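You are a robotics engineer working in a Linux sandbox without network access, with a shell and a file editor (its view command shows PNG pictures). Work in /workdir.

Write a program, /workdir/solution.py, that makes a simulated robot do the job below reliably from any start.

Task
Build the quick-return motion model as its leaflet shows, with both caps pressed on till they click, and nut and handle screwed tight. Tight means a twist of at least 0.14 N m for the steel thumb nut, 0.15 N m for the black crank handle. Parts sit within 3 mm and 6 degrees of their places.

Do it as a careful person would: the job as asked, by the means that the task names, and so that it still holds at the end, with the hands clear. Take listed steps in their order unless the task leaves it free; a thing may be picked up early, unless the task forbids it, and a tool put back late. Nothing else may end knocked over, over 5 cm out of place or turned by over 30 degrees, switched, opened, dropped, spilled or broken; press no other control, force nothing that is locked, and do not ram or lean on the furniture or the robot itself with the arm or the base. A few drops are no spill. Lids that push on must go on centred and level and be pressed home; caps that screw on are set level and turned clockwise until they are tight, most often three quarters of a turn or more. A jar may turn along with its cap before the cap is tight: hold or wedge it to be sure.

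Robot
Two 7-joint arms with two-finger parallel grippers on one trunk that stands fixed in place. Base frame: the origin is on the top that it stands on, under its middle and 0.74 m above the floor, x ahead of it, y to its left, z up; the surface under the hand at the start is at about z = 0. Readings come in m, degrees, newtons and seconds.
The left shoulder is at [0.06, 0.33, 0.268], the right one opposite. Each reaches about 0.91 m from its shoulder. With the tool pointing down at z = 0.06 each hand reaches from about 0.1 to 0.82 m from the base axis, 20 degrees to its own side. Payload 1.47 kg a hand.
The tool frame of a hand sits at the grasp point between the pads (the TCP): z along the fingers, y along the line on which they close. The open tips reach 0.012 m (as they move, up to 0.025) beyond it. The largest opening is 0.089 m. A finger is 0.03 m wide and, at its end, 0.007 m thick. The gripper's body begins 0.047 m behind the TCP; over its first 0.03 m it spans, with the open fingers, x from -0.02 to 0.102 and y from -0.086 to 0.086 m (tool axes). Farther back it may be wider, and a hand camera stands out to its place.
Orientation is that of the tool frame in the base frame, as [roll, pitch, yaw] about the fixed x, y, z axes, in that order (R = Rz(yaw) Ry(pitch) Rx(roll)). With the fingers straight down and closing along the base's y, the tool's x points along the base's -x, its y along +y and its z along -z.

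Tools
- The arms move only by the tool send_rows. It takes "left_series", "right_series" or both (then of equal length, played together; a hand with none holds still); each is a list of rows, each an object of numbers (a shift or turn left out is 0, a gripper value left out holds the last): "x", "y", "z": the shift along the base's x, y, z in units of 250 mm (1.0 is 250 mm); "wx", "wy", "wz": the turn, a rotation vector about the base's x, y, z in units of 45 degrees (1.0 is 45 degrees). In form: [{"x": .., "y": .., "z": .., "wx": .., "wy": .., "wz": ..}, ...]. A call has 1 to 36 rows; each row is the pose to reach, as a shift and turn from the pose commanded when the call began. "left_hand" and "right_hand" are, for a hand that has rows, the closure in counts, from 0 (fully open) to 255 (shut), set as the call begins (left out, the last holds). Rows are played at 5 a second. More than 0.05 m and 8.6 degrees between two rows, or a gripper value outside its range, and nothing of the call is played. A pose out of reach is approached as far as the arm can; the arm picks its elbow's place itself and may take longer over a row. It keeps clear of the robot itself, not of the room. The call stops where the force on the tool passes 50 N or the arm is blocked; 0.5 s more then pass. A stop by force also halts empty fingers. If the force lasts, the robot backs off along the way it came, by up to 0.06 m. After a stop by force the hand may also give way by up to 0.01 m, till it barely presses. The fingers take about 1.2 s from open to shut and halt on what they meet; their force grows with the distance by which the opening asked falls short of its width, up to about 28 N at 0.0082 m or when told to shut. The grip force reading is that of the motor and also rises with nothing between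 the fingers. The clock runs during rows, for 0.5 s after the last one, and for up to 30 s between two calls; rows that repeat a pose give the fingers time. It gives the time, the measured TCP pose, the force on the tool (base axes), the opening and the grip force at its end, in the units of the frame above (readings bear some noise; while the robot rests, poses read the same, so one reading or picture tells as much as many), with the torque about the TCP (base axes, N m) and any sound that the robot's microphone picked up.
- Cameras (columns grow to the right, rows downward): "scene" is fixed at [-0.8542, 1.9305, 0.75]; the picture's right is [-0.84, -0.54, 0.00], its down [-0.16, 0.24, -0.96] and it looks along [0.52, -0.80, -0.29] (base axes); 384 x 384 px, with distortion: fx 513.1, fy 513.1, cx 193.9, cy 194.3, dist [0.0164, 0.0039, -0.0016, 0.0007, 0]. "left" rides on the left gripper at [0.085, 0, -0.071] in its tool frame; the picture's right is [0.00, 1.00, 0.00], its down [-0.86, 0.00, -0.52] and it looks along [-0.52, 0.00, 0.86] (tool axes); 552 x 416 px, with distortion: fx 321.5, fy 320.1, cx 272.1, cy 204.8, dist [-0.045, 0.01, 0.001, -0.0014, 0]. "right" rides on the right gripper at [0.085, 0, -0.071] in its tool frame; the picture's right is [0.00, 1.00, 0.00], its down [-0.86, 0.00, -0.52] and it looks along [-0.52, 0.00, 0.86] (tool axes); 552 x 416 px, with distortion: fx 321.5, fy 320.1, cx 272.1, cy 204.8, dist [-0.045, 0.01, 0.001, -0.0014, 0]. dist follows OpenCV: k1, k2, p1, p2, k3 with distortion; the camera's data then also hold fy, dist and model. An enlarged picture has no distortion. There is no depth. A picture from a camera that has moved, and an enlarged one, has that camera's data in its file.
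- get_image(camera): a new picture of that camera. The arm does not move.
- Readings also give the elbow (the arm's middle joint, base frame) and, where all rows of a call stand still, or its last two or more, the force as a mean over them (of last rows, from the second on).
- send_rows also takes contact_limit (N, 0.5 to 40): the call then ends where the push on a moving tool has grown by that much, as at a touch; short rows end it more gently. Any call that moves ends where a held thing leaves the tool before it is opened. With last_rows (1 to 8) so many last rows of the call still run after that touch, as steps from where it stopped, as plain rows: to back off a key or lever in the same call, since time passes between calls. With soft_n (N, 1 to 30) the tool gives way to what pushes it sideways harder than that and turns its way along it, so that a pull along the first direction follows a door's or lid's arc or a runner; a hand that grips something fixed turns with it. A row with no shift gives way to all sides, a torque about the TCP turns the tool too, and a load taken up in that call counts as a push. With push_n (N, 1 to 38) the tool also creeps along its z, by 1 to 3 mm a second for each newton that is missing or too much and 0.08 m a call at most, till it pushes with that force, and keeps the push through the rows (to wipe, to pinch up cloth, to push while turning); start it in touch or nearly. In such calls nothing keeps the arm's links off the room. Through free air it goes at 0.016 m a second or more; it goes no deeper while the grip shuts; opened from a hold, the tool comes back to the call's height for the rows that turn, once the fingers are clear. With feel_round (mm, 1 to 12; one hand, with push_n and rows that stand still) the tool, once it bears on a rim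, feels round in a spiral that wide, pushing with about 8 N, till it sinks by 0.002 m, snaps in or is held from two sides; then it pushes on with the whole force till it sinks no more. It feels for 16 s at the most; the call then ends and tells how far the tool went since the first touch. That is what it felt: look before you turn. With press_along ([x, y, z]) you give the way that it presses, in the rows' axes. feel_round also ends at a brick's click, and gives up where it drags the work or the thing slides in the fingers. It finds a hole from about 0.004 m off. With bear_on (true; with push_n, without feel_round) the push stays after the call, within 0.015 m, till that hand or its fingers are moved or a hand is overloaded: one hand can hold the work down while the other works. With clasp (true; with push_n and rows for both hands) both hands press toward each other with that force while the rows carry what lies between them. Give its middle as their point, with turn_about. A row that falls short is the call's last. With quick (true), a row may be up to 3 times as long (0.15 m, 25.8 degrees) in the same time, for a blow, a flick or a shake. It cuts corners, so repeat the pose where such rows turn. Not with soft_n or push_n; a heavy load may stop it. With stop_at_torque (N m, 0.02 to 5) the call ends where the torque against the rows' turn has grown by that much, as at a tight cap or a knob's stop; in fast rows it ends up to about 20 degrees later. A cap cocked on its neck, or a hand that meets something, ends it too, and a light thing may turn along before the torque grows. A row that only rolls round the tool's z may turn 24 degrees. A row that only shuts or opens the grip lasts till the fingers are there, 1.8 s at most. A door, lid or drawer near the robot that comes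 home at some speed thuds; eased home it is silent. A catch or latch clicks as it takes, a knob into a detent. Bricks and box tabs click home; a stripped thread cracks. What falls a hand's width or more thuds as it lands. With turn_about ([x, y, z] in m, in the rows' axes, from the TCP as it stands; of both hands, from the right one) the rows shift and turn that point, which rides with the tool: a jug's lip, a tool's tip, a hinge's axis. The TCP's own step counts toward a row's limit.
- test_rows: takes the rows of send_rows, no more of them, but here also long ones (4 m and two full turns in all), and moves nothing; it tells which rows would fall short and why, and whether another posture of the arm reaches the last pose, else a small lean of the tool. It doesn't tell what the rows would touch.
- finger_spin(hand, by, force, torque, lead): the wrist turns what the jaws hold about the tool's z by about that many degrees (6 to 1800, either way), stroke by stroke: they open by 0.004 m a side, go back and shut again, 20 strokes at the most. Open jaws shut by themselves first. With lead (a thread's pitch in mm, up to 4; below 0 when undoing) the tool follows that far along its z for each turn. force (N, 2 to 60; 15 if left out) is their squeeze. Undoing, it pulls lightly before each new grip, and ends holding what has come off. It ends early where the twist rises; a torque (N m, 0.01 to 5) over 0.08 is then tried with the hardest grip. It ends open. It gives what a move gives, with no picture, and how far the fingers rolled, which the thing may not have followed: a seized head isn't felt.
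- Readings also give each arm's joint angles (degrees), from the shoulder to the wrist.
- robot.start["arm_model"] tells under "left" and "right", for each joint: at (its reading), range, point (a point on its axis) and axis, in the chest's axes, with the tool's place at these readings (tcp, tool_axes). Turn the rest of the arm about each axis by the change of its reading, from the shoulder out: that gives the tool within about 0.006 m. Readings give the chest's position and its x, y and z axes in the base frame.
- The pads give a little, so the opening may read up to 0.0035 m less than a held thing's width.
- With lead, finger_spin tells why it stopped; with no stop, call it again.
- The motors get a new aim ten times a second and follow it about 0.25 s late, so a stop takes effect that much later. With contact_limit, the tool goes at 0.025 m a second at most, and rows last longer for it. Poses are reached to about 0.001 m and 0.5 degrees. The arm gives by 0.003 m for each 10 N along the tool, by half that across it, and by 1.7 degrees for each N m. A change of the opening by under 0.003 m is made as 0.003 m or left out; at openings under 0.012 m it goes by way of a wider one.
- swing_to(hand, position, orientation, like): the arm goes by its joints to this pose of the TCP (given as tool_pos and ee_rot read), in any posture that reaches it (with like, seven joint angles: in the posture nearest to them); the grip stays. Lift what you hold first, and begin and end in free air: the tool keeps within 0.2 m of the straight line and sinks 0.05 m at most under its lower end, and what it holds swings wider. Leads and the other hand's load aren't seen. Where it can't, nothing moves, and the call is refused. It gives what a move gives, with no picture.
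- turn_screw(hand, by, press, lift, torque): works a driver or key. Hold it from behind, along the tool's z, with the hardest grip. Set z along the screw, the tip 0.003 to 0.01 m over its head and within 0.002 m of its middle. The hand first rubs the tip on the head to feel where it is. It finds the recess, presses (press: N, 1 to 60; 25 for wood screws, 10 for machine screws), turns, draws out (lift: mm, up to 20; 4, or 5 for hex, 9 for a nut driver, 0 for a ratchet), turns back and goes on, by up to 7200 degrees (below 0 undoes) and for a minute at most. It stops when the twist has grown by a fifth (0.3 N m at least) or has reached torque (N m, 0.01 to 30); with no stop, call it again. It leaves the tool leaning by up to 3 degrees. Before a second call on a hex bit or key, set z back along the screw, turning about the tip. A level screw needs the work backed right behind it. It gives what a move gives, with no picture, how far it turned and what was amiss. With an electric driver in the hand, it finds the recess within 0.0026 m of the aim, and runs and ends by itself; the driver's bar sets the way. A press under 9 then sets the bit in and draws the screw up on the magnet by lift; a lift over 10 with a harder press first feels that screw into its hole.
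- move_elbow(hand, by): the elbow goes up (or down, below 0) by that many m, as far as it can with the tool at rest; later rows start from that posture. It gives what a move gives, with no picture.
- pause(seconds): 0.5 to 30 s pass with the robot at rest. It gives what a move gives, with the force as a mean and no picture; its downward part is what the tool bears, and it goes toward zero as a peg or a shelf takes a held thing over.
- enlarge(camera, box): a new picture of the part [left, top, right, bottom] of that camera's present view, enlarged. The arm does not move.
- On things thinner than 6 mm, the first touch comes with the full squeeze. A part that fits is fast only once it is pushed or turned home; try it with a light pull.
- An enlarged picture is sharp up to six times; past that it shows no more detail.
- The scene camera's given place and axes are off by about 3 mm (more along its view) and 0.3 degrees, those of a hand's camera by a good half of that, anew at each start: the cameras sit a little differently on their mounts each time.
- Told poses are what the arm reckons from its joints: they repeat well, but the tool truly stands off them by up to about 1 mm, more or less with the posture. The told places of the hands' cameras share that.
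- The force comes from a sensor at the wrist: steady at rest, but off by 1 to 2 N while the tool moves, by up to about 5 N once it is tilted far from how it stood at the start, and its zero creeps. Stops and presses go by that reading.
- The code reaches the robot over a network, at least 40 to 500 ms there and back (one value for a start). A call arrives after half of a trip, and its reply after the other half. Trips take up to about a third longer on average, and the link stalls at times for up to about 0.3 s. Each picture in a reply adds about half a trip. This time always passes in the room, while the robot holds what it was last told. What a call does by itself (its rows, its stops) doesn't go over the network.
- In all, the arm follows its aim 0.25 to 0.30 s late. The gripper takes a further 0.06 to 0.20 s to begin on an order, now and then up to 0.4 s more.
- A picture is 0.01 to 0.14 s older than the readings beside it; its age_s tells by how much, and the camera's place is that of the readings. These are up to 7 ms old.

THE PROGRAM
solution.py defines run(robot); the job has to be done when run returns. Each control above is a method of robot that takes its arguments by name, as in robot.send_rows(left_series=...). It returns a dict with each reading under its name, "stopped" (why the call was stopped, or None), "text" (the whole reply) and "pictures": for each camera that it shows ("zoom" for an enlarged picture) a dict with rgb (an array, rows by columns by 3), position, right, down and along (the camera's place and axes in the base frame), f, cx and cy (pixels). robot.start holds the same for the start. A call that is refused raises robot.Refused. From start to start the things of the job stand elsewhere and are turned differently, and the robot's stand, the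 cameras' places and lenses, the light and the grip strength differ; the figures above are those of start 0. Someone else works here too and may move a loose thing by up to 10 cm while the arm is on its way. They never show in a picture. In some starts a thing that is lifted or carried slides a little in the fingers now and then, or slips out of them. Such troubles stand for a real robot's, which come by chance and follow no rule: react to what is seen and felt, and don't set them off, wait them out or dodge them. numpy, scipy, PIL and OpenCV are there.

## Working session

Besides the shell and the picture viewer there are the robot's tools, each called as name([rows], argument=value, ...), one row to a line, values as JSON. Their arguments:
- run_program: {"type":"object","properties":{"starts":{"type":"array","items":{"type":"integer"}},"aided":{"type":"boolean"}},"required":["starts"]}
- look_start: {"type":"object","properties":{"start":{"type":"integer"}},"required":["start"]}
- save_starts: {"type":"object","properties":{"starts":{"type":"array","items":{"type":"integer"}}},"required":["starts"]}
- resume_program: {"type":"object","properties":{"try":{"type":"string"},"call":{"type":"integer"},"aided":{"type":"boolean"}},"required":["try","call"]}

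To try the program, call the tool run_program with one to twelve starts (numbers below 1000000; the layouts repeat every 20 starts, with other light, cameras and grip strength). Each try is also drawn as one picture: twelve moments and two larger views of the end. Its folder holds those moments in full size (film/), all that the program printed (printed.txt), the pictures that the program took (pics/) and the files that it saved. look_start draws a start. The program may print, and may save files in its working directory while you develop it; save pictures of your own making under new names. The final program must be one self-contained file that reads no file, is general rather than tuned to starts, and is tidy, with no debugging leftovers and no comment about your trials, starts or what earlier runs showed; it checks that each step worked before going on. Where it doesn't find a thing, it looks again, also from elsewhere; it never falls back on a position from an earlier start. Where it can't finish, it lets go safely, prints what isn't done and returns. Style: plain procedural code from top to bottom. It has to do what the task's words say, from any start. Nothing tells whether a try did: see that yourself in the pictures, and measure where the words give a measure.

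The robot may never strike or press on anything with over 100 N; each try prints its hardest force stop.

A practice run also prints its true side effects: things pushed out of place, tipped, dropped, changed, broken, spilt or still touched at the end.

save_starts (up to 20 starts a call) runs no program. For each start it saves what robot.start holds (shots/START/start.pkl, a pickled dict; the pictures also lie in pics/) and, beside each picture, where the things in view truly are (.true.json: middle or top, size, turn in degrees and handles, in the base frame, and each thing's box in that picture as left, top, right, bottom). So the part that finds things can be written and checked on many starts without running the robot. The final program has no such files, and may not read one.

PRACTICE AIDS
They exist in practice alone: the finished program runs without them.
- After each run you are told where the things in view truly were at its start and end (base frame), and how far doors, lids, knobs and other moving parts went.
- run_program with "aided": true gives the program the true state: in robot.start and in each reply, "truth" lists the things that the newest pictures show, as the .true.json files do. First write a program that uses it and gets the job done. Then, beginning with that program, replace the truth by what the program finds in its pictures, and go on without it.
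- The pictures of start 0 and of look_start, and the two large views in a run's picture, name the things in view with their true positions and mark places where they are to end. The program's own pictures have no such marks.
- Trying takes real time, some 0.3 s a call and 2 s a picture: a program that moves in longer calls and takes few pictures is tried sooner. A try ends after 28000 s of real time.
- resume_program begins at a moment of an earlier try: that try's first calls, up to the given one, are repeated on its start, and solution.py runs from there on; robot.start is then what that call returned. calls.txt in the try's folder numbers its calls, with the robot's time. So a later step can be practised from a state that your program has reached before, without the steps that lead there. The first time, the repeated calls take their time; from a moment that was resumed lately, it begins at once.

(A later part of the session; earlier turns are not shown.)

```bash
cd /workdir && ls && wc -l src/* && cat dev/conf.py && cat src/40_arm.py
```

```text
__pycache__
bak
data
dev
mont.py
pics
runs
shots
solution.py
src
start0
tab.py
v
   223 src/10_geom.py
   142 src/20_parts.py
   149 src/30_fit.py
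   349 src/35_search.py
   233 src/40_arm.py
   176 src/45_travel.py
   122 src/50_look.py
   252 src/55_stock.py
   229 src/60_grasp.py
   233 src/65_handle.py
   450 src/70_job.py
  2558 total
DEV.resume='/workdir/runs/040_start65/c0162.pkl'; DEV.stop=BLOCK


# ---------------------------------------------------------------- the arms and the room

OPEN, APART = 88.9, 24.0
LENS = np.array([85.0, 0.0, -70.5])
SIGHT = unit([-0.517, 0.0, 0.856])
MAST = np.array([[(-110, -50, -9), (50, 50, 52)], [(-110, -38, 52), (38, 38, 91)], [(-110, -22, 91), (69, 22, 105)],
                 [(-220, -25, 105), (12, 25, 900)]], float)
MAST_BAR = np.array(list(itertools.product((17, 30, 43, 56, 69), range(-22, 23, 11), (91, 105))), float)
CORNERS = np.array(list(itertools.product((False, True), repeat=3)))


class Slip(Exception):
    """A part has left the fingers unasked."""


def pointing_down(yaw, lean=0.0):
    """Tool axes with the camera on the side given by yaw; a positive lean turns the camera's view downward."""
    return turn(Z, yaw) @ turn(Y, -lean) @ np.diag([1.0, -1.0, -1.0])


def finger_tip(width):
    """How far the finger tips reach beyond the tool point at this opening."""
    return np.sqrt(55.0 ** 2 - (width / 2 - 9) ** 2) - 29.5


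@functools.cache
def hand_boxes(width):
    """The hand as boxes (low corner, high corner) in the tool's frame; the first two are the pads."""
    tip, gap = finger_tip(width), width / 2
    finger = [[(-15.5, gap, tip - 40), (15.5, gap + 7, tip)],
              [(-8, gap + 7, tip - 42), (8, gap + 14, tip - 9)],
              [(-14, gap, tip - 55), (14, gap + 22, tip - 39)],
              [(-7, 30, -88), (7, 54 + 0.38 * width, tip - 52)]]
    boxes = [np.sort(np.array(box, float) * (1, side, 1), axis=0) for box in finger for side in (1, -1)]
    return np.array(boxes + [[(-25, -52, -80), (25, 52, -46)], [(-38, -52, -175), (38, 52, -80)],
                             [(-56, -17, -119), (-28, 17, -81)], [(76, -13, -99), (112, 13, -63)],
                             [(30, -6, -124), (80, 6, -86)]])


def box_corners(boxes):
    return np.where(CORNERS, boxes[..., 1:, :], boxes[..., :1, :])


def box_gaps(boxes, points):
    """The distance from each point to the nearest box; negative inside one."""
    beyond = np.maximum(boxes[:, None, 0] - points, points - boxes[:, None, 1])
    return (np.linalg.norm(np.maximum(beyond, 0), axis=2) + np.minimum(beyond.max(2), 0)).min(0)


def new_hand(name, start):
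    chain, chest = start["arm_model"][name], np.array(start["chest position"]) * 1000
    return Record(name=name, zero=np.array(chain["at"]), limits=np.array(chain["range"]), axes=unit(chain["axis"]),
                  points=np.array(chain["point"]) * 1000 + chest, outward=1 if name == "left" else -1,
                  home=pose(np.array(chain["tcp"]) * 1000 + chest,
                            Rotation.from_matrix(np.transpose(chain["tool_axes"])).as_matrix()),
                  focal=start["pictures"][name]["f"],
                  centre=(start["pictures"][name]["cx"], start["pictures"][name]["cy"]), load=None, tint=np.ones(3),
                  calibrated=False, bearing=False, shunned=[], fumbles=0,
                  mount=pose(LENS, np.c_[Y, np.cross(SIGHT, Y), SIGHT]))


def other_hand(cell, hand):
    return cell.hands[hand is cell.hands[0]]


def release(hand):
    """Counts the held part as left where it is."""
    if hand.load is not None:
        hand.load.pose, hand.load = hand.tool @ hand.in_hand, None


def take_readings(cell, reply):
    for hand in cell.hands:
        hand.tool = pose(np.array(reply[hand.name + "_tool_pos"]) * 1000,
                         Rotation.from_euler("xyz", reply[hand.name + "_ee_rot"], degrees=True).as_matrix())
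        hand.joints = np.array(reply[hand.name + "_joint angles"])
        hand.width = reply[hand.name + "_gripper_width"] * 1000
        hand.force = np.array(reply[hand.name + "_contact_force"])
        hand.moment = np.array(reply[hand.name + "_moment"])
    cell.heard += str(reply.get("heard", ""))
    for hand in cell.hands:
        if hand.load is not None and abs(hand.width - hand.squeezed) > 4:
            thing = hand.load
            release(hand)
            raise Slip(thing)
    return reply


def arm_chain(hand, joints):
    """The tool's pose, and a point on and the direction of each joint's axis."""
    links = np.tile(np.eye(4), (7, 1, 1))
    links[:, :3, :3] = turn(hand.axes, joints - hand.zero)
    links[:, :3, 3] = hand.points - np.einsum("kij,kj->ki", links[:, :3, :3], hand.points)
    links = np.array(list(itertools.accumulate(links, np.matmul)))
    return (links[-1] @ hand.home, np.einsum("kij,kj->ki", links[:, :3, :3], hand.points) + links[:, :3, 3],
            np.einsum("kij,kj->ki", links[:, :3, :3], hand.axes))


def rough_posture(hand, goal, twist=0.0, over=False):
    """A first guess at the joint angles, with the upper arm twisted as given and the wrist turned over or not."""
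    bearing = -hand.outward * heading(place(goal, (0, 0, -247)) - hand.points[0])
    roll = bearing + hand.outward * heading(goal[:3, 0] - goal[:3, 2] * goal[2, 0])
    return np.array([bearing - 0.8 * twist, 0, twist, *((160, 150, -30, roll + 180) if over else (110, 0, 70, roll))])


def posture(hand, goal, near, slack=6.0):
    """Joint angles near the given ones that reach the goal, slack within their limits, or None."""
    joints, moving = np.array(near, float), [0, 1, 3, 4, 5, 6]
    for _ in range(16):
        tool, points, axes = arm_chain(hand, joints)
        miss = np.append(goal[:3, 3] - tool[:3, 3], 300 * cv2.Rodrigues(goal[:3, :3] @ tool[:3, :3].T)[0])
        if np.linalg.norm(miss) < 0.3:
            joints = (joints + 180) % 360 - 180
            room = np.minimum(joints - hand.limits[:, 0], hand.limits[:, 1] - joints)
            return joints if room.min() > slack else None
        effect = np.vstack([np.einsum("kij,kj->ik", cross_matrix(axes), tool[:3, 3] - points), 300 * axes.T])[:, moving]
        step = np.degrees(np.linalg.solve(effect.T @ effect + 60 * np.eye(6), effect.T @ miss))
        joints[moving] += step / max(1, np.abs(step).max() / 25)
    return None


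def arm_balls(hand, joints):
    """Centres and radii of balls that fill the arm from the shoulder to the gripper, and the tool's pose."""
    tool, points, _ = arm_chain(hand, joints)
    spine = np.array([points[1], points[2], points[3], points[4], points[6], place(tool, (0, 0, -110))])
    centres, index, _ = spread(spine[:-1], spine[1:], 40)
    return centres, np.array([85.0, 80.0, 80.0, 60.0, 52.0])[index], tool


def hand_points(hand, tool, width):
    """Corners of the hand and points of what it holds."""
    points = box_corners(hand_boxes(round(width))).reshape(-1, 3)
    if hand.load is not None:
        points = np.vstack([points, place(hand.in_hand, hand.load.kind.cloud[::25])])
    return place(tool, points)


def room_gap(cell, hand, joints, width):
    """How far the arm stays from the table and the things on it, the walls, the shelf, the mast and the arms' bases."""
    centres, radii, tool = arm_balls(hand, joints)
    extras = hand_points(hand, tool, width)
    points, sizes = np.vstack([centres, extras]), np.r_[radii, np.zeros(len(extras))]
    walls = np.array([[(735, -2e3, -9), (2e3, 2e3, 2e3)], [(-2e3, -2e3, -9), (2e3, cell.wall, 2e3)],
                      [(490, -2e3, 640), (2e3, 2e3, 2e3)]])
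    leaflet = np.array([[(0, -cell.leaflet_reach, 0), (150, cell.leaflet_reach, 300)]])
    gaps = np.min([box_gaps(walls, points), box_gaps(MAST, place(inverse(cell.mast), points)),
                   box_gaps(leaflet, place(inverse(cell.leaflet @ pose(axes=turn(Y, LEAFLET_LEAN))), points)),
                   np.linalg.norm(points - other_hand(cell, hand).points[0], axis=1) - 112], axis=0)
    feet = np.array([arm.points[0] * (1, 1, 0) + (0, 0, z) for arm in cell.hands for z in range(20, 280, 40)])
    own = np.linalg.norm(points[len(centres) - 4:, None] - feet, axis=2).min(1) - 52 - sizes[len(centres) - 4:]
    bar = box_gaps(hand_boxes(round(width)), place(inverse(tool) @ cell.mast, MAST_BAR))
    low = centres[:, 2] - radii < 75
    things = [(box_gaps(thing.kind.model.bounds[None], place(inverse(thing.pose), centres[low])) - radii[low]).min()
              for thing in (standing(cell) if low.any() else ())]
    return min((gaps - sizes).min(), own.min(), bar.min(), (centres[:, 2] - radii).min() - 20, *things)


def arms_gap(hand, joints, other, other_joints):
    """How far the two arms beyond their shoulders, and what they hold, stay from each other."""
    balls = []
    for arm, angles in ((hand, joints), (other, other_joints)):
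        centres, radii, tool = arm_balls(arm, angles)
        extras = hand_points(arm, tool, arm.width)[::3]
        balls.append((np.vstack([centres[3:], extras]), np.r_[np.minimum(radii[3:], 60), np.full(len(extras), 12.0)]))
    (mine, my_radii), (theirs, their_radii) = balls
    return (np.linalg.norm(mine[:, None] - theirs, axis=2) - my_radii[:, None] - their_radii).min()


def is_close(hand, goal):
    return bool(np.linalg.norm((goal - hand.tool)[:3, 3]) < 160 and turn_size(goal[:3, :3] @ hand.tool[:3, :3].T) < 25)


def reach(cell, hand, goal, width, margin=6.0, spare=0.0, stops=()):
    """Joint angles for the goal that keep the margin from the room and let the wrist turn by spare, or None.

    The same posture has to serve at the stops nearby: rows of (tool pose, opening).
    Where the work is cramped against the arm's own base, the wrist may turn over.
    """
    def has_room(joints, opening, apart=APART / 2 + 2):
        return (joints is not None and room_gap(cell, hand, joints, opening) > margin
                and not (other.bearing and arms_gap(hand, joints, other, other.joints) < apart))

    other, span = other_hand(cell, hand), np.linalg.norm(place(goal, (0, 0, -247)) - hand.points[0])
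    if span > 720:
        return None
    wrists = (False, True) if cell.cramped and span < 260 else (False,)
    guesses = [rough_posture(hand, goal, twist, over) for over in wrists for twist in (0, 35, -35, 70, -70)]
    for guess in [hand.joints] * is_close(hand, goal) + guesses:
        joints = posture(hand, goal, guess)
        if joints is None or abs(joints[6]) > 171 - spare or any(np.abs(joints - bad).max() < 8 for bad in hand.shunned):
            continue
        if has_room(joints, width, APART) and all(has_room(posture(hand, stop, joints), opening) for stop, opening in stops):
            return joints
    return None


def rows_along(poses, origin):
    """Poses as rows of send_rows: shifts and turns from the origin."""
    rows = []
    for frame in poses:
        shift = (frame[:3, 3] - origin[:3, 3]) / 250
        rotation = Rotation.from_matrix(frame[:3, :3] @ origin[:3, :3].T).as_rotvec(degrees=True) / 45
        rows.append(dict(zip(("x", "y", "z", "wx", "wy", "wz"), map(float, np.r_[shift, rotation]))))
    return rows


def between(first, last, share):
    rotation = Rotation.from_matrix(last[:3, :3] @ first[:3, :3].T).as_rotvec()
    return pose(first[:3, 3] + share * (last[:3, 3] - first[:3, 3]),
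                Rotation.from_rotvec(share * rotation).as_matrix() @ first[:3, :3])


def move(cell, hand, goal, step=30.0, width=None, rest=0, **options):
    """Moves the tool in a straight line, step mm a row; the fingers go to the width as it starts."""
    origin = hand.tool
    count = max(np.linalg.norm(goal[:3, 3] - origin[:3, 3]) / step, turn_size(goal[:3, :3] @ origin[:3, :3].T) / min(step, 7))
    count = int(np.clip(np.ceil(count), 1, 36 - rest))
    rows = rows_along([between(origin, goal, (i + 1) / count) for i in range(count)] + [goal] * rest, origin)
    if width is not None:
        options[hand.name + "_hand"] = int(np.clip(round(255 * (1 - width / OPEN)), 0, 255))
    return take_readings(cell, cell.robot.send_rows(**{hand.name + "_series": rows}, **options))


def set_fingers(cell, hand, width):
    return move(cell, hand, hand.tool, width=width)


def swing(cell, hand, goal, joints):
    angles = Rotation.from_matrix(goal[:3, :3]).as_euler("xyz", degrees=True)
    return take_readings(cell, cell.robot.swing_to(hand=hand.name, position=(goal[:3, 3] / 1000).tolist(),
                                                   orientation=angles.tolist(), like=joints.tolist()))
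```

```bash
cd /workdir && cat src/45_travel.py
```

```text
# ---------------------------------------------------------------- getting about

ASIDE = ((0, 110, 70), (90, 60, 110), (40, 240, 140))
PARKING = ((400, 340, 320), (350, 500, 320), (220, 620, 320), (330, 340, 440), (60, 700, 330), (470, 400, 420))


def standing(cell):
    """The things whose place is known and that no hand holds."""
    return [thing for thing in cell.things if thing.pose is not None and all(thing is not h.load for h in cell.hands)]


def surroundings(things, near=None):
    """What a hand must not touch, all or near a point: points on the things, and the boards as slabs."""
    points = np.vstack([np.zeros((0, 3))] + [place(thing.pose, thing.kind.cloud) for thing in things])
    return Record(points=points if near is None else points[np.linalg.norm(points - near, axis=1) < 190],
                  slabs=[(inverse(thing.pose), thing.kind.slab[None]) for thing in things if thing.kind.slab is not None])


def boxes_gap(around, frame, boxes):
    """How far boxes in the frame stay from the table and the surroundings; 10 stands for more."""
    corners = place(frame, box_corners(boxes).reshape(-1, 3))
    gap = min([10.0, corners[:, 2].min()] + [box_gaps(slab, place(back, corners)).min() for back, slab in around.slabs])
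    points = place(inverse(frame), around.points[around.points[:, 2] > corners[:, 2].min() - gap])
    for group in (boxes[:6], boxes[6:]):
        if gap > 0 and len(group):
            near = points[((points > group[:, 0].min(0) - gap) & (points < group[:, 1].max(0) + gap)).all(1)]
            gap = min(gap, box_gaps(group, near).min(initial=gap))
    return gap


def hand_gap(around, tool, width, margin=0.0):
    """How far the hand stays from the surroundings when it is grown sideways by the margin."""
    return boxes_gap(around, tool, hand_boxes(round(width)) + np.array([[-margin, -margin, 0], [margin, margin, 0]]))


def is_free(around, hand, tool, margin):
    """Whether the hand and what it holds keep the margin from the surroundings."""
    if hand.load is not None:
        frame, kind = tool @ hand.in_hand, hand.load.kind
        lowest = place(frame, kind.cloud[::10])[:, 2].min()
        points = place(inverse(frame), around.points[around.points[:, 2] > lowest - margin])
        if lowest < BOARD_TOP + margin or inside(kind.model.bodies, points, 2.9).any():
            return False
    return hand_gap(around, tool, hand.width) > margin


def steps_between(first, last):
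    count = 2 + int(np.abs((last - first) * (1, 1, 1, 1, 0.5, 0.5, 0.5)).max() / 3)
    return np.linspace(first, last, count + 1)[1:]


def way_is_clear(cell, hand, around, first, last):
    """Whether the arm can go by its joints from one posture to the other, past the other arm if that has to stay."""
    other, top = other_hand(cell, hand), around.points[:, 2].max(initial=60) + 20
    margin = min(4.0, room_gap(cell, hand, hand.joints, hand.width) - 1)
    for joints in steps_between(first, last):
        tool = arm_chain(hand, joints)[0]
        if room_gap(cell, hand, joints, hand.width) < margin or \
                (other.bearing and arms_gap(hand, joints, other, other.joints) < APART / 2) or \
                (hand_points(hand, tool, hand.width)[:, 2].min() < top and not is_free(around, hand, tool, 3)):
            return False
    return True


def detours(hand, tool, joints):
    """Stops above the pose and toward the arm's own side, in the same posture, as lists of (tool pose, joint angles)."""
    lowest = hand_points(hand, tool, hand.width)[:, 2].min()
    shifts = [(level - lowest) * Z for level in (110, 200, 290) if level > lowest + 10]
    vias = [shifted(tool, shift) for shift in shifts + [(x, y * hand.outward, z) for x, y, z in ASIDE]]
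    stops = [(via, posture(hand, via, joints)) for via in vias]
    return [[]] + [[stop] for stop in stops if stop[1] is not None]


def routes(cell, hand, goal, joints):
    """Clear ways to the goal, the most direct first, as lists of (tool pose, joint angles)."""
    around = surroundings(standing(cell))

    @functools.cache
    def is_clear(first, last):
        return way_is_clear(cell, hand, around, np.array(first), np.array(last))

    def ways():
        yield []
        leaves, comes = detours(hand, hand.tool, hand.joints), detours(hand, goal, joints)
        for i, k in sorted(itertools.product(range(len(leaves)), range(len(comes))), key=sum)[1:]:
            yield leaves[i] + comes[k]
        for (x, y, z), yaw in itertools.product(((370, 150, 260), (380, 300, 380)), (0, 70, -70)):
            station = pose((x, y * hand.outward, z), pointing_down(yaw))
            for leave, come in itertools.product(leaves[:3], comes[:3]):
                yield leave + [(station, posture(hand, station, rough_posture(hand, station)))] + come

    for vias in ways():
        postures = [hand.joints] + [angles for _, angles in vias] + [joints]
        if all(angles is not None for angles in postures) and \
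                all(is_clear(tuple(a), tuple(b)) for a, b in zip(postures, postures[1:])):
            yield vias + [(goal, joints)]


def postures_along(hand, way):
    stops = [hand.joints] + [joints for _, joints in way]
    return [joints for a, b in zip(stops, stops[1:]) for joints in steps_between(a, b)[::-2]]


def parking_poses(hand):
    return [pose((x, y * hand.outward, z), pointing_down(heading((x - 60, (y - 330) * hand.outward)))) for x, y, z in PARKING]


def back_away(cell, hand):
    """Shifts the tool a little, without turning it, to where its arm is farther from the other; tells whether it did."""
    other, around = other_hand(cell, hand), surroundings(standing(cell))

    def gap(joints):
        return arms_gap(hand, joints, other, other.joints)

    goals = [shifted(hand.tool, shift) for shift in itertools.product((-80, 0, 80), (-80, 0, 80), (0, 60))]
    stops = [(goal, posture(hand, goal, hand.joints)) for goal in goals]
    for goal, joints in sorted((stop for stop in stops if stop[1] is not None), key=lambda stop: -gap(stop[1])):
        if gap(joints) > gap(hand.joints) + 15 and min(map(gap, steps_between(hand.joints, joints))) > gap(hand.joints) - 3 \
                and way_is_clear(cell, hand, around, hand.joints, joints):
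            return follow(cell, hand, [(goal, joints)])
    return False


def make_room(cell, hand, postures):
    """Parks the other arm if it is in the way of these postures; tells whether they are free."""
    other = other_hand(cell, hand)

    def gap(other_joints):
        return min(arms_gap(hand, joints, other, other_joints) for joints in postures)

    if other.bearing or gap(other.joints) > 25:
        return True
    while arms_gap(hand, hand.joints, other, other.joints) < 90 and back_away(cell, other):
        continue
    stops = [(goal, reach(cell, other, goal, other.width, margin=20)) for goal in parking_poses(other)]
    stops = [(min(gap(joints), 70), goal, joints) for goal, joints in stops if joints is not None]
    for room, goal, joints in sorted(stops, key=lambda stop: -stop[0]):
        for way in itertools.islice(routes(cell, other, goal, joints), 12 * (room > 25)):
            if min(arms_gap(other, angles, hand, hand.joints) for angles in postures_along(other, way)) > \
                    min(15, arms_gap(other, other.joints, hand, hand.joints) - 3) and follow(cell, other, way):
                return True
    return False


def follow(cell, hand, way):
    """Swings the arm from stop to stop; a short leg that it won't swing is gone gently in a straight line."""
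    for goal, joints in way:
        try:
            stopped = swing(cell, hand, goal, joints)["stopped"]
        except cell.robot.Refused:
            stopped = (not is_close(hand, goal) or np.abs(joints - hand.joints)[:4].max() > 40
                       or move(cell, hand, goal, 5, contact_limit=8)["stopped"])
        if stopped:
            return False
    return np.linalg.norm(hand.tool[:3, 3] - way[-1][0][:3, 3]) < 5


def travel(cell, hand, goal, final=None, width=None):
    """Takes the tool to the goal through free air; tells whether it got there. A posture that fails is shunned.

    The posture suits the final pose, if one is given, to which the tool is to go on with that width of opening.
    """
    final, stops = (goal, []) if final is None else (final, [(goal, hand.width), (final @ BACK, hand.width)])
    for _ in range(3):
        joints, began = reach(cell, hand, final, width or hand.width, stops=stops), hand.joints
        if joints is None:
            break
        for way in itertools.islice(routes(cell, hand, goal, posture(hand, goal, joints)), 6):
            if make_room(cell, hand, postures_along(hand, way)) and follow(cell, hand, way):
                return True
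            if np.abs(hand.joints - began).max() > 1:
                break
        hand.shunned.append(joints)
    return False
```

```bash
cd /workdir && cat src/60_grasp.py && cat src/65_handle.py
```

```text
# ---------------------------------------------------------------- choosing grasps

HOVER, SPARE = 45.0, 20.0
BACK = pose((0, 0, -HOVER))
OPENINGS = ((18, 3.0, 0.0), (11, 1.5, 0.5), (7, 0.3, 1.3))


def tilt_of(frame):
    """How far a thing leans from upright."""
    return angle_between(frame[:3, 2], Z)


def lean_of(tool):
    """How far the tool leans from pointing down."""
    return 180 - tilt_of(tool)


def grasps_of(kind):
    """Ways to hold such a thing: the tool's poses in its frame, the widths between the pads and the costs."""
    if kind.grasps is None:
        sideways = (0,) if kind in (NUT, HANDLE) else (0, -5, 5, -9, 9)
        offsets = np.array(list(itertools.product(sideways, [0], (-2.5, -1, 0.5, 1.5, 2.5, 3.5, 4.5, 6, 8, 11, 14))))
        frames, widths, costs = [], [], []
        for face, side, pitch in itertools.product(kind.grips, (0, 180), range(0, 360, 15)):
            axes = pointing_down(side, pitch)
            spots = (face.spots @ axes)[None] + offsets[:, None] * (1, 1, -1)
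            cover = (ramp(np.abs(spots[..., 0]), 15.7, 13.7) * ramp(spots[..., 2], -0.7, -2.7)).mean(1)
            for offset, share in zip(offsets[cover > 0.25], cover[cover > 0.25]):
                frames.append(face.frame @ pose(axes @ (-offset[0], 0, offset[2] - finger_tip(face.width)), axes))
                widths.append(face.width)
                costs.append(face.cost + 2 * (1 - share) + abs(offset[0]) / 15 + abs(offset[2] - 7) / 30)
        kind.grasps = np.array(frames), np.array(widths), np.array(costs)
    return kind.grasps


def bearing_pose(cell, angle, height):
    """The pose of a hand whose shut fingers stand so high over the slotted arm, beside its pivot."""
    arm = next(thing for thing in cell.things if thing.kind is ARM)
    return pose(place(arm.pose, (24, 0, 8 + finger_tip(0) + height)), pointing_down(heading(arm.pose[:3, 0]) + angle))


def bearing_postures(cell, hand):
    """The joint angles with which the hand can bear on the slotted arm, by the angle that it makes with the arm."""
    postures = {angle: reach(cell, hand, bearing_pose(cell, angle, 0), 0, stops=[(bearing_pose(cell, angle, HOVER), OPEN)])
                for angle in range(0, 360, 45)}
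    return {angle: joints for angle, joints in postures.items() if joints is not None}


def steadying(hand, joints, width, helper, postures):
    """The angle of the helper's bearing posture that leaves most room for the hand's posture and above it, or None.

    Before the part is gripped, more room is asked for.
    """
    above, holding = posture(hand, shifted(arm_chain(hand, joints)[0], HOVER * Z), joints, slack=0), altered(hand, width=width)
    gaps = {angle: min(arms_gap(holding, joints, helper, bearing), arms_gap(holding, above, helper, bearing) + 10)
            for angle, bearing in postures.items() if above is not None}
    return max((angle for angle in gaps if gaps[angle] > APART + (9 if hand.load is None else 4)), default=None,
               key=lambda angle: min(gaps[angle], 90) - abs(postures[angle][6]) / 10)


def from_feet(cell, point):
    """The level offset of the point from the nearest of the robot's three feet."""
    return min(((point - foot) * (1, 1, 0) for foot in [np.zeros(3)] + [hand.points[0] for hand in cell.hands]),
               key=np.linalg.norm)


def reach_checker(cell):
    """A test of whether a hand can work at a pose, which doesn't try poses close to one that it has turned down."""
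    refused, bearings = set(), functools.cache(lambda helper: bearing_postures(cell, helper))

    def can_reach(hand, tool, width, seat=None):
        helped, helper = seat is not None and seat.hold_down, other_hand(cell, hand)
        grain = 4 if helped or np.linalg.norm(from_feet(cell, tool[:3, 3])) < 200 else 25
        key = (hand.name, seat is None, *np.round(tool[:3, 3] / grain), *np.round(tool[:3, :2].ravel() * 8))
        if key not in refused:
            stops = [(shifted(tool, HOVER * Z), width), (tool @ BACK, OPEN if seat is None else width)]
            joints = reach(cell, hand, tool, width, 7, 0 if seat is None else SPARE, stops)
            if joints is None or (helped and not helper.bearing
                                  and steadying(hand, joints, width, helper, bearings(helper)) is None):
                refused.add(key)
        return key not in refused

    return can_reach


def wrist_cost(hand, tool):
    """How awkward the tool's direction is for the arm."""
    outward = unit((tool[:3, 3] - hand.points[0]) * (1, 1, 0))
    far = np.linalg.norm(place(tool, (0, 0, -247)) - hand.points[0])
    return angle_between(tool[:3, 0] * (1, 1, 0), outward) / 250 + lean_of(tool) / 40 + max(far - 480, 0) / 300


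def seating(hand, kind, in_hand, width, seat, around, can_reach):
    """The best way to bring a part that is held like this to its seat, or None; a tight fit of the hand costs more.

    It tells how the part is turned (alike) and how far above the seat the fingers have to let go (short).
    """
    def has_room(tool, rise, margin):
        return hand_gap(around, shifted(tool, rise * Z), width + seat.release, margin) > 0.7

    tools, best = [seat.pose @ alike @ inverse(in_hand) for alike in kind.alike], None
    for cost, number in sorted((wrist_cost(hand, tool), i) for i, tool in enumerate(tools) if lean_of(tool) < seat.lean):
        if best is not None and best.cost < cost + 0.2:
            break
        short = bisect.bisect(range(seat.short + 1), False, key=lambda rise: has_room(tools[number], rise, 0.3))
        if short <= seat.short:
            cost += 0.2 * short + (not has_room(tools[number], short + 2, 1.5))
            if (best is None or cost < best.cost) and can_reach(hand, tools[number], width + seat.release, seat):
                best = Record(cost=cost, alike=kind.alike[number], short=short)
    return best


def clutter_map(cell, things):
    """A tree of the points, seen from above, that are taken by the things and the leaflet."""
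    leaflet = place(cell.leaflet, np.linspace(-1, 1, 80)[:, None] * cell.leaflet_reach * Y)
    return cKDTree(np.vstack([surroundings(things).points, leaflet])[:, :2])


def free_spot(cell, thing):
    """The point near the motion board that has the most room for the thing, away from where it was put in vain."""
    others = [other for other in standing(cell) if other is not thing]
    points = np.array(list(itertools.product(range(230, 461, 10), cell.middle + np.arange(-430, 431, 10), [0])), float)
    points[:, 2] = floor_under(others, points)
    off_feet = [np.linalg.norm(from_feet(cell, point)) - 110 for point in points]
    room = np.minimum(clutter_map(cell, others).query(points[:, :2])[0], off_feet) - (thing.kind.model.radius - 15)
    merit = np.minimum(room, 60) + 5 * np.minimum(room - 20, 0)
    merit -= np.abs(points[:, 1] - cell.middle) / 25 + np.abs(points[:, 0] - 370) / 15
    merit -= sum(40 * (np.linalg.norm(points - spot, axis=1) < 150) for spot in cell.spots[:-1])
    spans = np.array([np.linalg.norm((points - hand.points[0])[:, :2], axis=1) for hand in cell.hands])
    return points[np.argmax(merit - 1000 * ((points[:, 2] > TRAY_TOP) | (spans.max(0) > 720) | (spans.min(0) < 250)))]


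def laying(hand, kind, in_hand, width, tilt, spot, around, can_reach):
    """The best way to put a part that is held like this down on the spot so that it comes to rest at the tilt."""
    outward, ways = unit((spot - hand.points[0]) * (1, 1, 0)), []
    for lean in range(-45, 66, 5):
        axes = pointing_down(0, lean) @ in_hand[:3, :3]
        off = abs(angle_between(axes[:, 2], Z) - tilt)
        if off < 26:
            tool = pose(-pointing_down(0, lean) @ place(in_hand, kind.model.centre), pointing_down(0, lean))
            part = place(tool @ in_hand, kind.cloud)[:, 2].min()
            fingers = place(tool, box_corners(hand_boxes(round(width))))[..., 2].min() + 1.6 * abs(np.sin(np.radians(2 * lean)))
            fall = max(0.0, part - fingers + 1)
            for yaw in heading(outward) + np.arange(-150, 151, 30) if fall < 6 else ():
                turned = pose(spot + Z * (fall - part), turn(Z, yaw)) @ tool
                awkward = angle_between((turned @ in_hand)[:3, 2], -outward) / 120 if tilt else 0
                ways.append(Record(cost=off / 20 + fall / 3 + awkward + wrist_cost(hand, turned), tool=turned))
    return next((way for way in sorted(ways, key=lambda way: way.cost)[:25]
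                 if hand_gap(around, shifted(way.tool, 4 * Z), width + 12, 2) > 1.5 and can_reach(hand, way.tool, width + 12)),
                None)


def offering(hand, kind, in_hand, width, can_reach):
    """The best way to hold a part out by one end, upright, for the other hand to take; or None."""
    if place(in_hand, kind.model.centre)[0] > -35:
        return None
    tools = [pose((x, 0, 200), turn(Z, yaw)) @ alike @ inverse(in_hand)
             for x in (380, 340) for yaw in (0, 20, -20, 40, -40) for alike in kind.alike]
    ways = [Record(cost=angle_between(tool[:3, 2], unit(tool[:3, 3] - hand.points[0]) - hand.outward * Y) / 60, tool=tool)
            for tool in tools]
    return next((way for way in sorted(ways, key=lambda way: way.cost)[:12] if can_reach(hand, way.tool, width)), None)


def opening_for(thing, frame, width, around, tier):
    """Whether the hand can come in and close on the thing with the opening and the margin of the tier."""
    extra, margin, _ = OPENINGS[tier]
    own, tool = place(inverse(frame), thing.kind.cloud), thing.pose @ frame
    return (hand_gap(around, tool, width) > 1.2
            and all(hand_gap(around, tool @ pose((0, 0, -back)), width + extra, margin) > 1.2 for back in (0, 15, 35))
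            and box_gaps(hand_boxes(round(width + 2)), own).min() > 0.2)


def choose_grasp(cell, thing, usable, purpose, can_reach):
    """The cheapest grasp among the usable ones; purpose(hand, in_hand, width) gives what comes of it, or None."""
    frames, widths, costs = grasps_of(thing.kind)
    tools = thing.pose @ frames
    numbers = np.flatnonzero(usable & (tools[:, 2, 2] < -0.35) & (np.abs(tools[:, 2, 1]) < 0.72))
    around = surroundings([other for other in standing(cell) if other is not thing], middle_of(thing))
    options = sorted((costs[i] + wrist_cost(hand, tools[i]) + 0.5 * hand.fumbles, i, side) for i in numbers
                     for side, hand in enumerate(cell.hands)
                     if hand.load is None and not hand.bearing and np.linalg.norm(tools[i, :3, 3] - hand.points[0]) < 820)
    best, least, sequels = None, 0.0, {}
    for cost, i, side in options:
        if best is not None and cost + least > best.cost - 0.1:
            break
        hand, in_hand = cell.hands[side], inverse(frames[i])
        key = (side, *np.round(in_hand[:3, 0 if thing.kind.spins else 2:].ravel(), 2))
        if sequels.get(key, True) is None or not opening_for(thing, frames[i], widths[i], around, len(OPENINGS) - 1):
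            continue
        extra, _, penalty = next(OPENINGS[tier] for tier in range(len(OPENINGS))
                                 if opening_for(thing, frames[i], widths[i], around, tier))
        if (best is None or cost + penalty + least < best.cost) and can_reach(hand, tools[i], widths[i] + extra):
            sequel = sequels[key] = sequels.get(key) or purpose(hand, in_hand, widths[i])
            if sequel is not None and (best is None or cost + penalty + sequel.cost < best.cost):
                least = 0.5 * sequel.cost
                best = Record(cost=cost + penalty + sequel.cost, hand=hand, frame=frames[i], width=widths[i],
                              opening=widths[i] + extra)
    return best


def next_rest(kind, frame):
    """The tilt at which to put a part down that can't go to its seat as it lies."""
    tilt = min(tilt_of(frame), 180 - tilt_of(frame)) if kind.flips else tilt_of(frame)
    return 90 if tilt > 125 or (kind is PIN and tilt > 45) else 0


def plan_pick(cell, thing, seat):
    """A grasp that lets the part go to its seat, or be put down in a better way, or be handed over, or be taken to
    where there is more room."""
    def laid_at(tilt):
        return lambda hand, *held: laying(hand, kind, *held, tilt, spot, at_spot, can_reach)

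    kind, can_reach = thing.kind, reach_checker(cell)
    others = [other for other in standing(cell) if other is not thing]
    frames, spot, better = grasps_of(kind)[0], free_spot(cell, thing), next_rest(kind, thing.pose)
    pitch = np.degrees(np.arccos(np.clip(np.abs(frames[:, 2, 2]) if kind.flips else -frames[:, 2, 2], -1, 1)))
    by_faces = np.abs(frames[:, 2, 1]) > 0.5
    at_seat, at_spot = surroundings(others, seat.pose[:3, 3]), surroundings(others, spot)
    astray = np.linalg.norm([spot, *cell.spots] - middle_of(thing), axis=1).min() > 60
    for usable, purpose in ((pitch < seat.lean, lambda hand, *held: seating(hand, kind, *held, seat, at_seat, can_reach)),
                            (~by_faces & (np.abs(pitch - better) < 91), laid_at(better)),
                            (by_faces, lambda hand, *held: offering(hand, kind, *held, can_reach)),
                            (astray, laid_at(90 * round(tilt_of(thing.pose) / 90)))):
        plan = choose_grasp(cell, thing, usable, purpose, can_reach)
        if plan is not None:
            return plan
    return None


# ---------------------------------------------------------------- picking up and putting down

def adjust(cell, hand, goal):
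    """A small, exact move by the joints."""
    joints = posture(hand, goal, hand.joints, slack=1)
    return joints is not None and follow(cell, hand, [(goal, joints)])


def advance(cell, hand, goal, way, slow, force):
    """Goes along the way till level with the goal, the last slow mm gently, or till the force is met.

    It tells how much is left.
    """
    def left():
        return (goal[:3, 3] - hand.tool[:3, 3]) @ way

    if left() < slow + 3 or not move(cell, hand, shifted(hand.tool, (left() - slow) * way), 4, contact_limit=force)["stopped"]:
        move(cell, hand, shifted(hand.tool, left() * way), 1, contact_limit=force)
    return left()


def press(cell, hand, force, rows, **options):
    """Pushes straight down with the force for so many rows."""
    return move(cell, hand, hand.tool, rest=rows - 1, push_n=force, press_along=[0, 0, -1], **options)


def bear_down(cell, hand, force):
    """Pushes down with the finger tips and keeps the push, giving way sideways so as to drag nothing along."""
    press(cell, hand, force, 7, soft_n=1.5, bear_on=True)


def let_go(cell, hand, width):
    release(hand)
    set_fingers(cell, hand, width)


def withdraw(cell, hand, distance=HOVER):
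    move(cell, hand, hand.tool @ pose((0, 0, -distance)), 12)


def lift_off(cell, hand):
    """Raises the empty hand clear of what it has touched, and opens it."""
    if hand.bearing:
        adjust(cell, hand, shifted(hand.tool, 1.5 * Z))  # a move by the joints takes the push off without dragging
    hand.bearing = False
    move(cell, hand, shifted(hand.tool, 25 * Z), 5)
    move(cell, hand, hand.tool @ BACK, 15, width=OPEN, rest=2)


def clear_after_slip(cell, thing):
    """Frees the hands after the part has slipped out; it counts as lying where it was last held."""
    if not over_model(standing(cell), middle_of(thing)[None])[0] or middle_of(thing)[2] > 80:
        thing.pose = shifted(thing.pose, -Z * height_over_floor(standing(cell), thing.kind, thing.pose))
    for hand in cell.hands:
        if hand.tool[2, 3] < 110:
            lift_off(cell, hand)
        elif hand.width < OPEN - 5:
            set_fingers(cell, hand, OPEN)


def measure_load(cell, hand):
    """Measures from a picture how the part sits between the fingers.

    One picture tells little about distance, so a part that isn't where it was gripped is taken to have slid down.
    """
    model, width = hand.load.kind.model, round(hand.width)
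    points = place(hand.in_hand, hand.load.kind.cloud[::10])
    view = photograph(cell, hand, place(hand.tool, points[np.abs(points[:, 0]) < 80]), 8, 4.5)
    view.camera, view.covers = hand.mount, [(finger_model(width), FINGER_FRAME)]
    for box in hand_boxes(width)[2:8]:
        blank_out(view, box_corners(box), 1)
    down = unit(-hand.tool[2, :3] * (1, 0, 1))

    def fit_from(guess, reaches, shifts, turns):
        prior = belief(hand.gripped, shifts, turns, np.c_[np.cross(Y, down), Y, down])
        frame = refine(model, guess, [view], reaches, prior=prior)
        return support(model, frame, [view]).edges, frame

    merit, best = fit_from(hand.in_hand, (1.2, 0.6, 0.35, 0.25), (0.6, 0.2, 1.2), (0.7, 1.5, 0.7))
    pads = Z * (finger_tip(width) - 5)
    for drop, pitch in itertools.product((0, 2.5, 5, 9), (-12, 0, 12) if merit < 0.45 else (0,)):
        guess = shifted(turned_about(hand.gripped, pads, turn(Y, pitch)), drop * down)
        other, frame = fit_from(guess, (2.5, 1.2, 0.6, 0.35, 0.25), (0.5 + model.radius / 30, 0.3, 5), (1.5, 8, 1.5))
        if other > merit + 0.05:
            merit, best = other - 0.04, frame
    hand.in_hand = best


def grip(cell, thing, plan):
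    """Closes the fingers on the part as planned; tells whether they hold it."""
    hand, model = plan.hand, thing.kind.model
    if not travel(cell, hand, thing.pose @ plan.frame @ BACK, thing.pose @ plan.frame, plan.opening):
        return False
    points = place(thing.pose, thing.kind.cloud[::10])
    view = look(cell, hand, points[np.linalg.norm(points - hand.tool[:3, 3], axis=1) < 110], 10, 4)
    frame = refine(model, thing.pose, [view], (2.5, 1.2, 0.6, 0.3), prior=belief(thing.pose, (2, 2, 0.4), (1, 1, 2)))
    if support(model, frame, [view]).edges < 0.25:
        return False
    thing.pose, goal = frame, frame @ plan.frame
    set_fingers(cell, hand, plan.opening)
    left = advance(cell, hand, goal, goal[:3, 2], 6, 5) if adjust(cell, hand, goal @ BACK) else HOVER
    if left < 3:
        if abs(hand.force[2]) > 2.5:
            withdraw(cell, hand, 1)
        missed = place(inverse(hand.tool), goal[:3, 3]) * (1, 0, 1)
        set_fingers(cell, hand, 0)
        if -5 < hand.width - plan.width < 2:
            hand.load, hand.grip_width, hand.squeezed = thing, plan.width, hand.width
            hand.in_hand = hand.gripped = pose(missed) @ inverse(plan.frame)
            return True
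        set_fingers(cell, hand, plan.opening)
    withdraw(cell, hand)
    set_fingers(cell, hand, OPEN)
    return False


def lift(cell, hand):
    move(cell, hand, shifted(hand.tool, 25 * Z), 3)
    move(cell, hand, shifted(hand.tool, 55 * Z), 12)
    measure_load(cell, hand)


def hand_over(cell, giver, seat):
    """Passes a part that is held by its top and bottom faces to the other hand; tells whether that hand got it."""
    thing = giver.load
    way = offering(giver, thing.kind, giver.in_hand, giver.grip_width, reach_checker(cell))
    if way is None or not travel(cell, giver, way.tool):
        return False
    release(giver)
    giver.bearing = True
    plan = plan_pick(cell, thing, seat)
    taken = plan is not None and grip(cell, thing, plan)
    giver.bearing = False
    if not taken:
        giver.load = thing
        return False
    set_fingers(cell, giver, giver.grip_width + 30)
    withdraw(cell, giver, 80)
    set_fingers(cell, giver, OPEN)
    lift(cell, plan.hand)
    return True


def contacts_for(points, on_edge):
    """Where the shut finger tips can start to move these points along x: rows of (cost, place, run-up).

    They push at the side after a run-up, or, with none, drag at the top.
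    """
    top, rows = points[points[:, 2] > points[:, 2].max() - 1].mean(0), []
    for aside in (0, -9, 9):
        met = points[np.abs(points[:, 1] - aside) < 17]
        levels = np.linspace(met[:, 2].min() + 2.5, met[:, 2].max() - 3.5, 3)[2 * on_edge:]
        rows += [(abs(aside) / 3 + 2 * rise, (met[:, 0].min() - 16, aside, level), 9) for rise, level in enumerate(levels)]
        rows += [] if on_edge else [(abs(aside) / 3 + 14, top + (ahead, aside, 0.5), 0) for ahead in (0, 7)]
    return rows


def tips_at(point, axes):
    """The pose of the tool with these axes that puts the lowest edge or face of its shut finger tips at the point."""
    return pose(point - axes @ (finger_tip(0) * Z - (15.5, 7, 0) * np.sign(axes[2].round(3))), axes)


def strokes_for(cell, thing, others):
    """Strokes that take a part to where it has more room, or topple one on edge; the most promising first.

    Close to one of the robot's feet the tool may lean away from it.
    """
    centre, points = middle_of(thing) * (1, 1, 0), place(thing.pose, thing.kind.cloud[::3])
    clutter, floor, out, strokes = clutter_map(cell, others), floor_under(others, points).min(), from_feet(cell, centre), []
    on_edge = bool(abs(thing.pose[2, 2]) < 0.5 and np.ptp(points[:, 2]) > 1.4 * np.ptp(thing.kind.cloud[:, 2]))
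    leaning = [turn(np.cross(Z, out), lean) @ pointing_down(heading(out) + yaw)
               for lean in (30, 45) for yaw in (0, 90, -90) if np.linalg.norm(out) < 170]
    for angle, length in itertools.product(range(0, 360, 15), (26, 48)):
        way, upright = turn(Z, angle) @ X, [pointing_down(angle + 90), pointing_down(angle - 90)]
        now, *rooms = [clutter.query((points + run * way)[:, :2])[0].min() for run in np.linspace(0, length, 5)]
        if floor_under(others, points + length * way).max() > floor or \
                not (on_edge or (rooms[-1] > 4 and min(rooms) > min(now, 3) - 1)):
            continue
        merit = (min(rooms[-1], 25) - 10 * (min(rooms) < now - 1) + min(np.linalg.norm(out + length * way), 170)
                 + 90 * on_edge * abs(way @ thing.pose[:3, 2]) - length / 5
                 - sum(20 for spot in cell.shoved if np.linalg.norm(centre + length * way - spot) < 15))
        for cost, at, run_up in contacts_for((points - centre) @ turn(Z, angle), on_edge):
            for hand, axes in itertools.product(cell.hands, upright + leaning * (run_up == 0)):
                first = tips_at(centre + turn(Z, angle) @ at, axes)
                awkward = 5 * wrist_cost(hand, first) + 8 * (np.linalg.norm((centre - hand.points[0])[:2]) < 170)
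                strokes.append(Record(cost=cost + awkward - merit, hand=hand, first=first, way=way, run_up=run_up,
                                      last=shifted(first, (length + run_up) * way)))
    return sorted(strokes, key=lambda stroke: stroke.cost)


def shove(cell, thing):
    """Shifts a part that no grasp suits with the shut fingers; tells whether there was a way to."""
    others, can_reach = [other for other in standing(cell) if other is not thing], reach_checker(cell)
    around = surroundings(others, middle_of(thing))
    for stroke in strokes_for(cell, thing, others):
        hand, first, last = stroke.hand, stroke.first, stroke.last
        if all(hand_gap(around, between(first, last, share), 0, 1) > 1.5 for share in (0, 0.33, 0.67, 1)) \
                and can_reach(hand, first, 0) and can_reach(hand, last, 0) and travel(cell, hand, first @ BACK, first, 1):
            cell.shoved.append(middle_of(thing) * (1, 1, 0))
            set_fingers(cell, hand, 0)
            if advance(cell, hand, first, first[:3, 2], 6, 5) < 2:
                if stroke.run_up:
                    move(cell, hand, last, 1, contact_limit=6)
                else:
                    press(cell, hand, 4, 8)
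                    move(cell, hand, shifted(hand.tool, (last - first)[:3, 3]), 1, push_n=4, press_along=[0, 0, -1])
                gone = (hand.tool - first)[:3, 3] @ stroke.way - stroke.run_up
                thing.pose = shifted(thing.pose, max(gone, 0) * stroke.way)
                move(cell, hand, shifted(hand.tool, -stroke.run_up / 3 * stroke.way + Z), 3)
            lift_off(cell, hand)
            return True
    return False


def put_down(cell, hand):
    """Puts the held part down on a free spot, turned toward upright as far as the hand can; tells whether it could."""
    thing, width, can_reach = hand.load, hand.grip_width, reach_checker(cell)
    spot = free_spot(cell, thing)
    around = surroundings(standing(cell), spot)
    cell.spots.append(spot)
    for tilt in (90, 90, 180) if thing.kind is PIN else (0, 0, 0, 90, 180):
        for alike in thing.kind.alike[::len(thing.kind.alike) // 2] if thing.kind.flips else [np.eye(4)]:
            way = laying(hand, thing.kind, hand.in_hand @ alike, width, tilt, spot, around, can_reach)
            if way is not None and travel(cell, hand, shifted(way.tool, HOVER * Z), way.tool):
                advance(cell, hand, way.tool, -Z, 8, 4)
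                let_go(cell, hand, width + 12)
                move(cell, hand, shifted(hand.tool, 8 * Z), 3)
                withdraw(cell, hand)
                set_fingers(cell, hand, OPEN)
                return True
    return False
```

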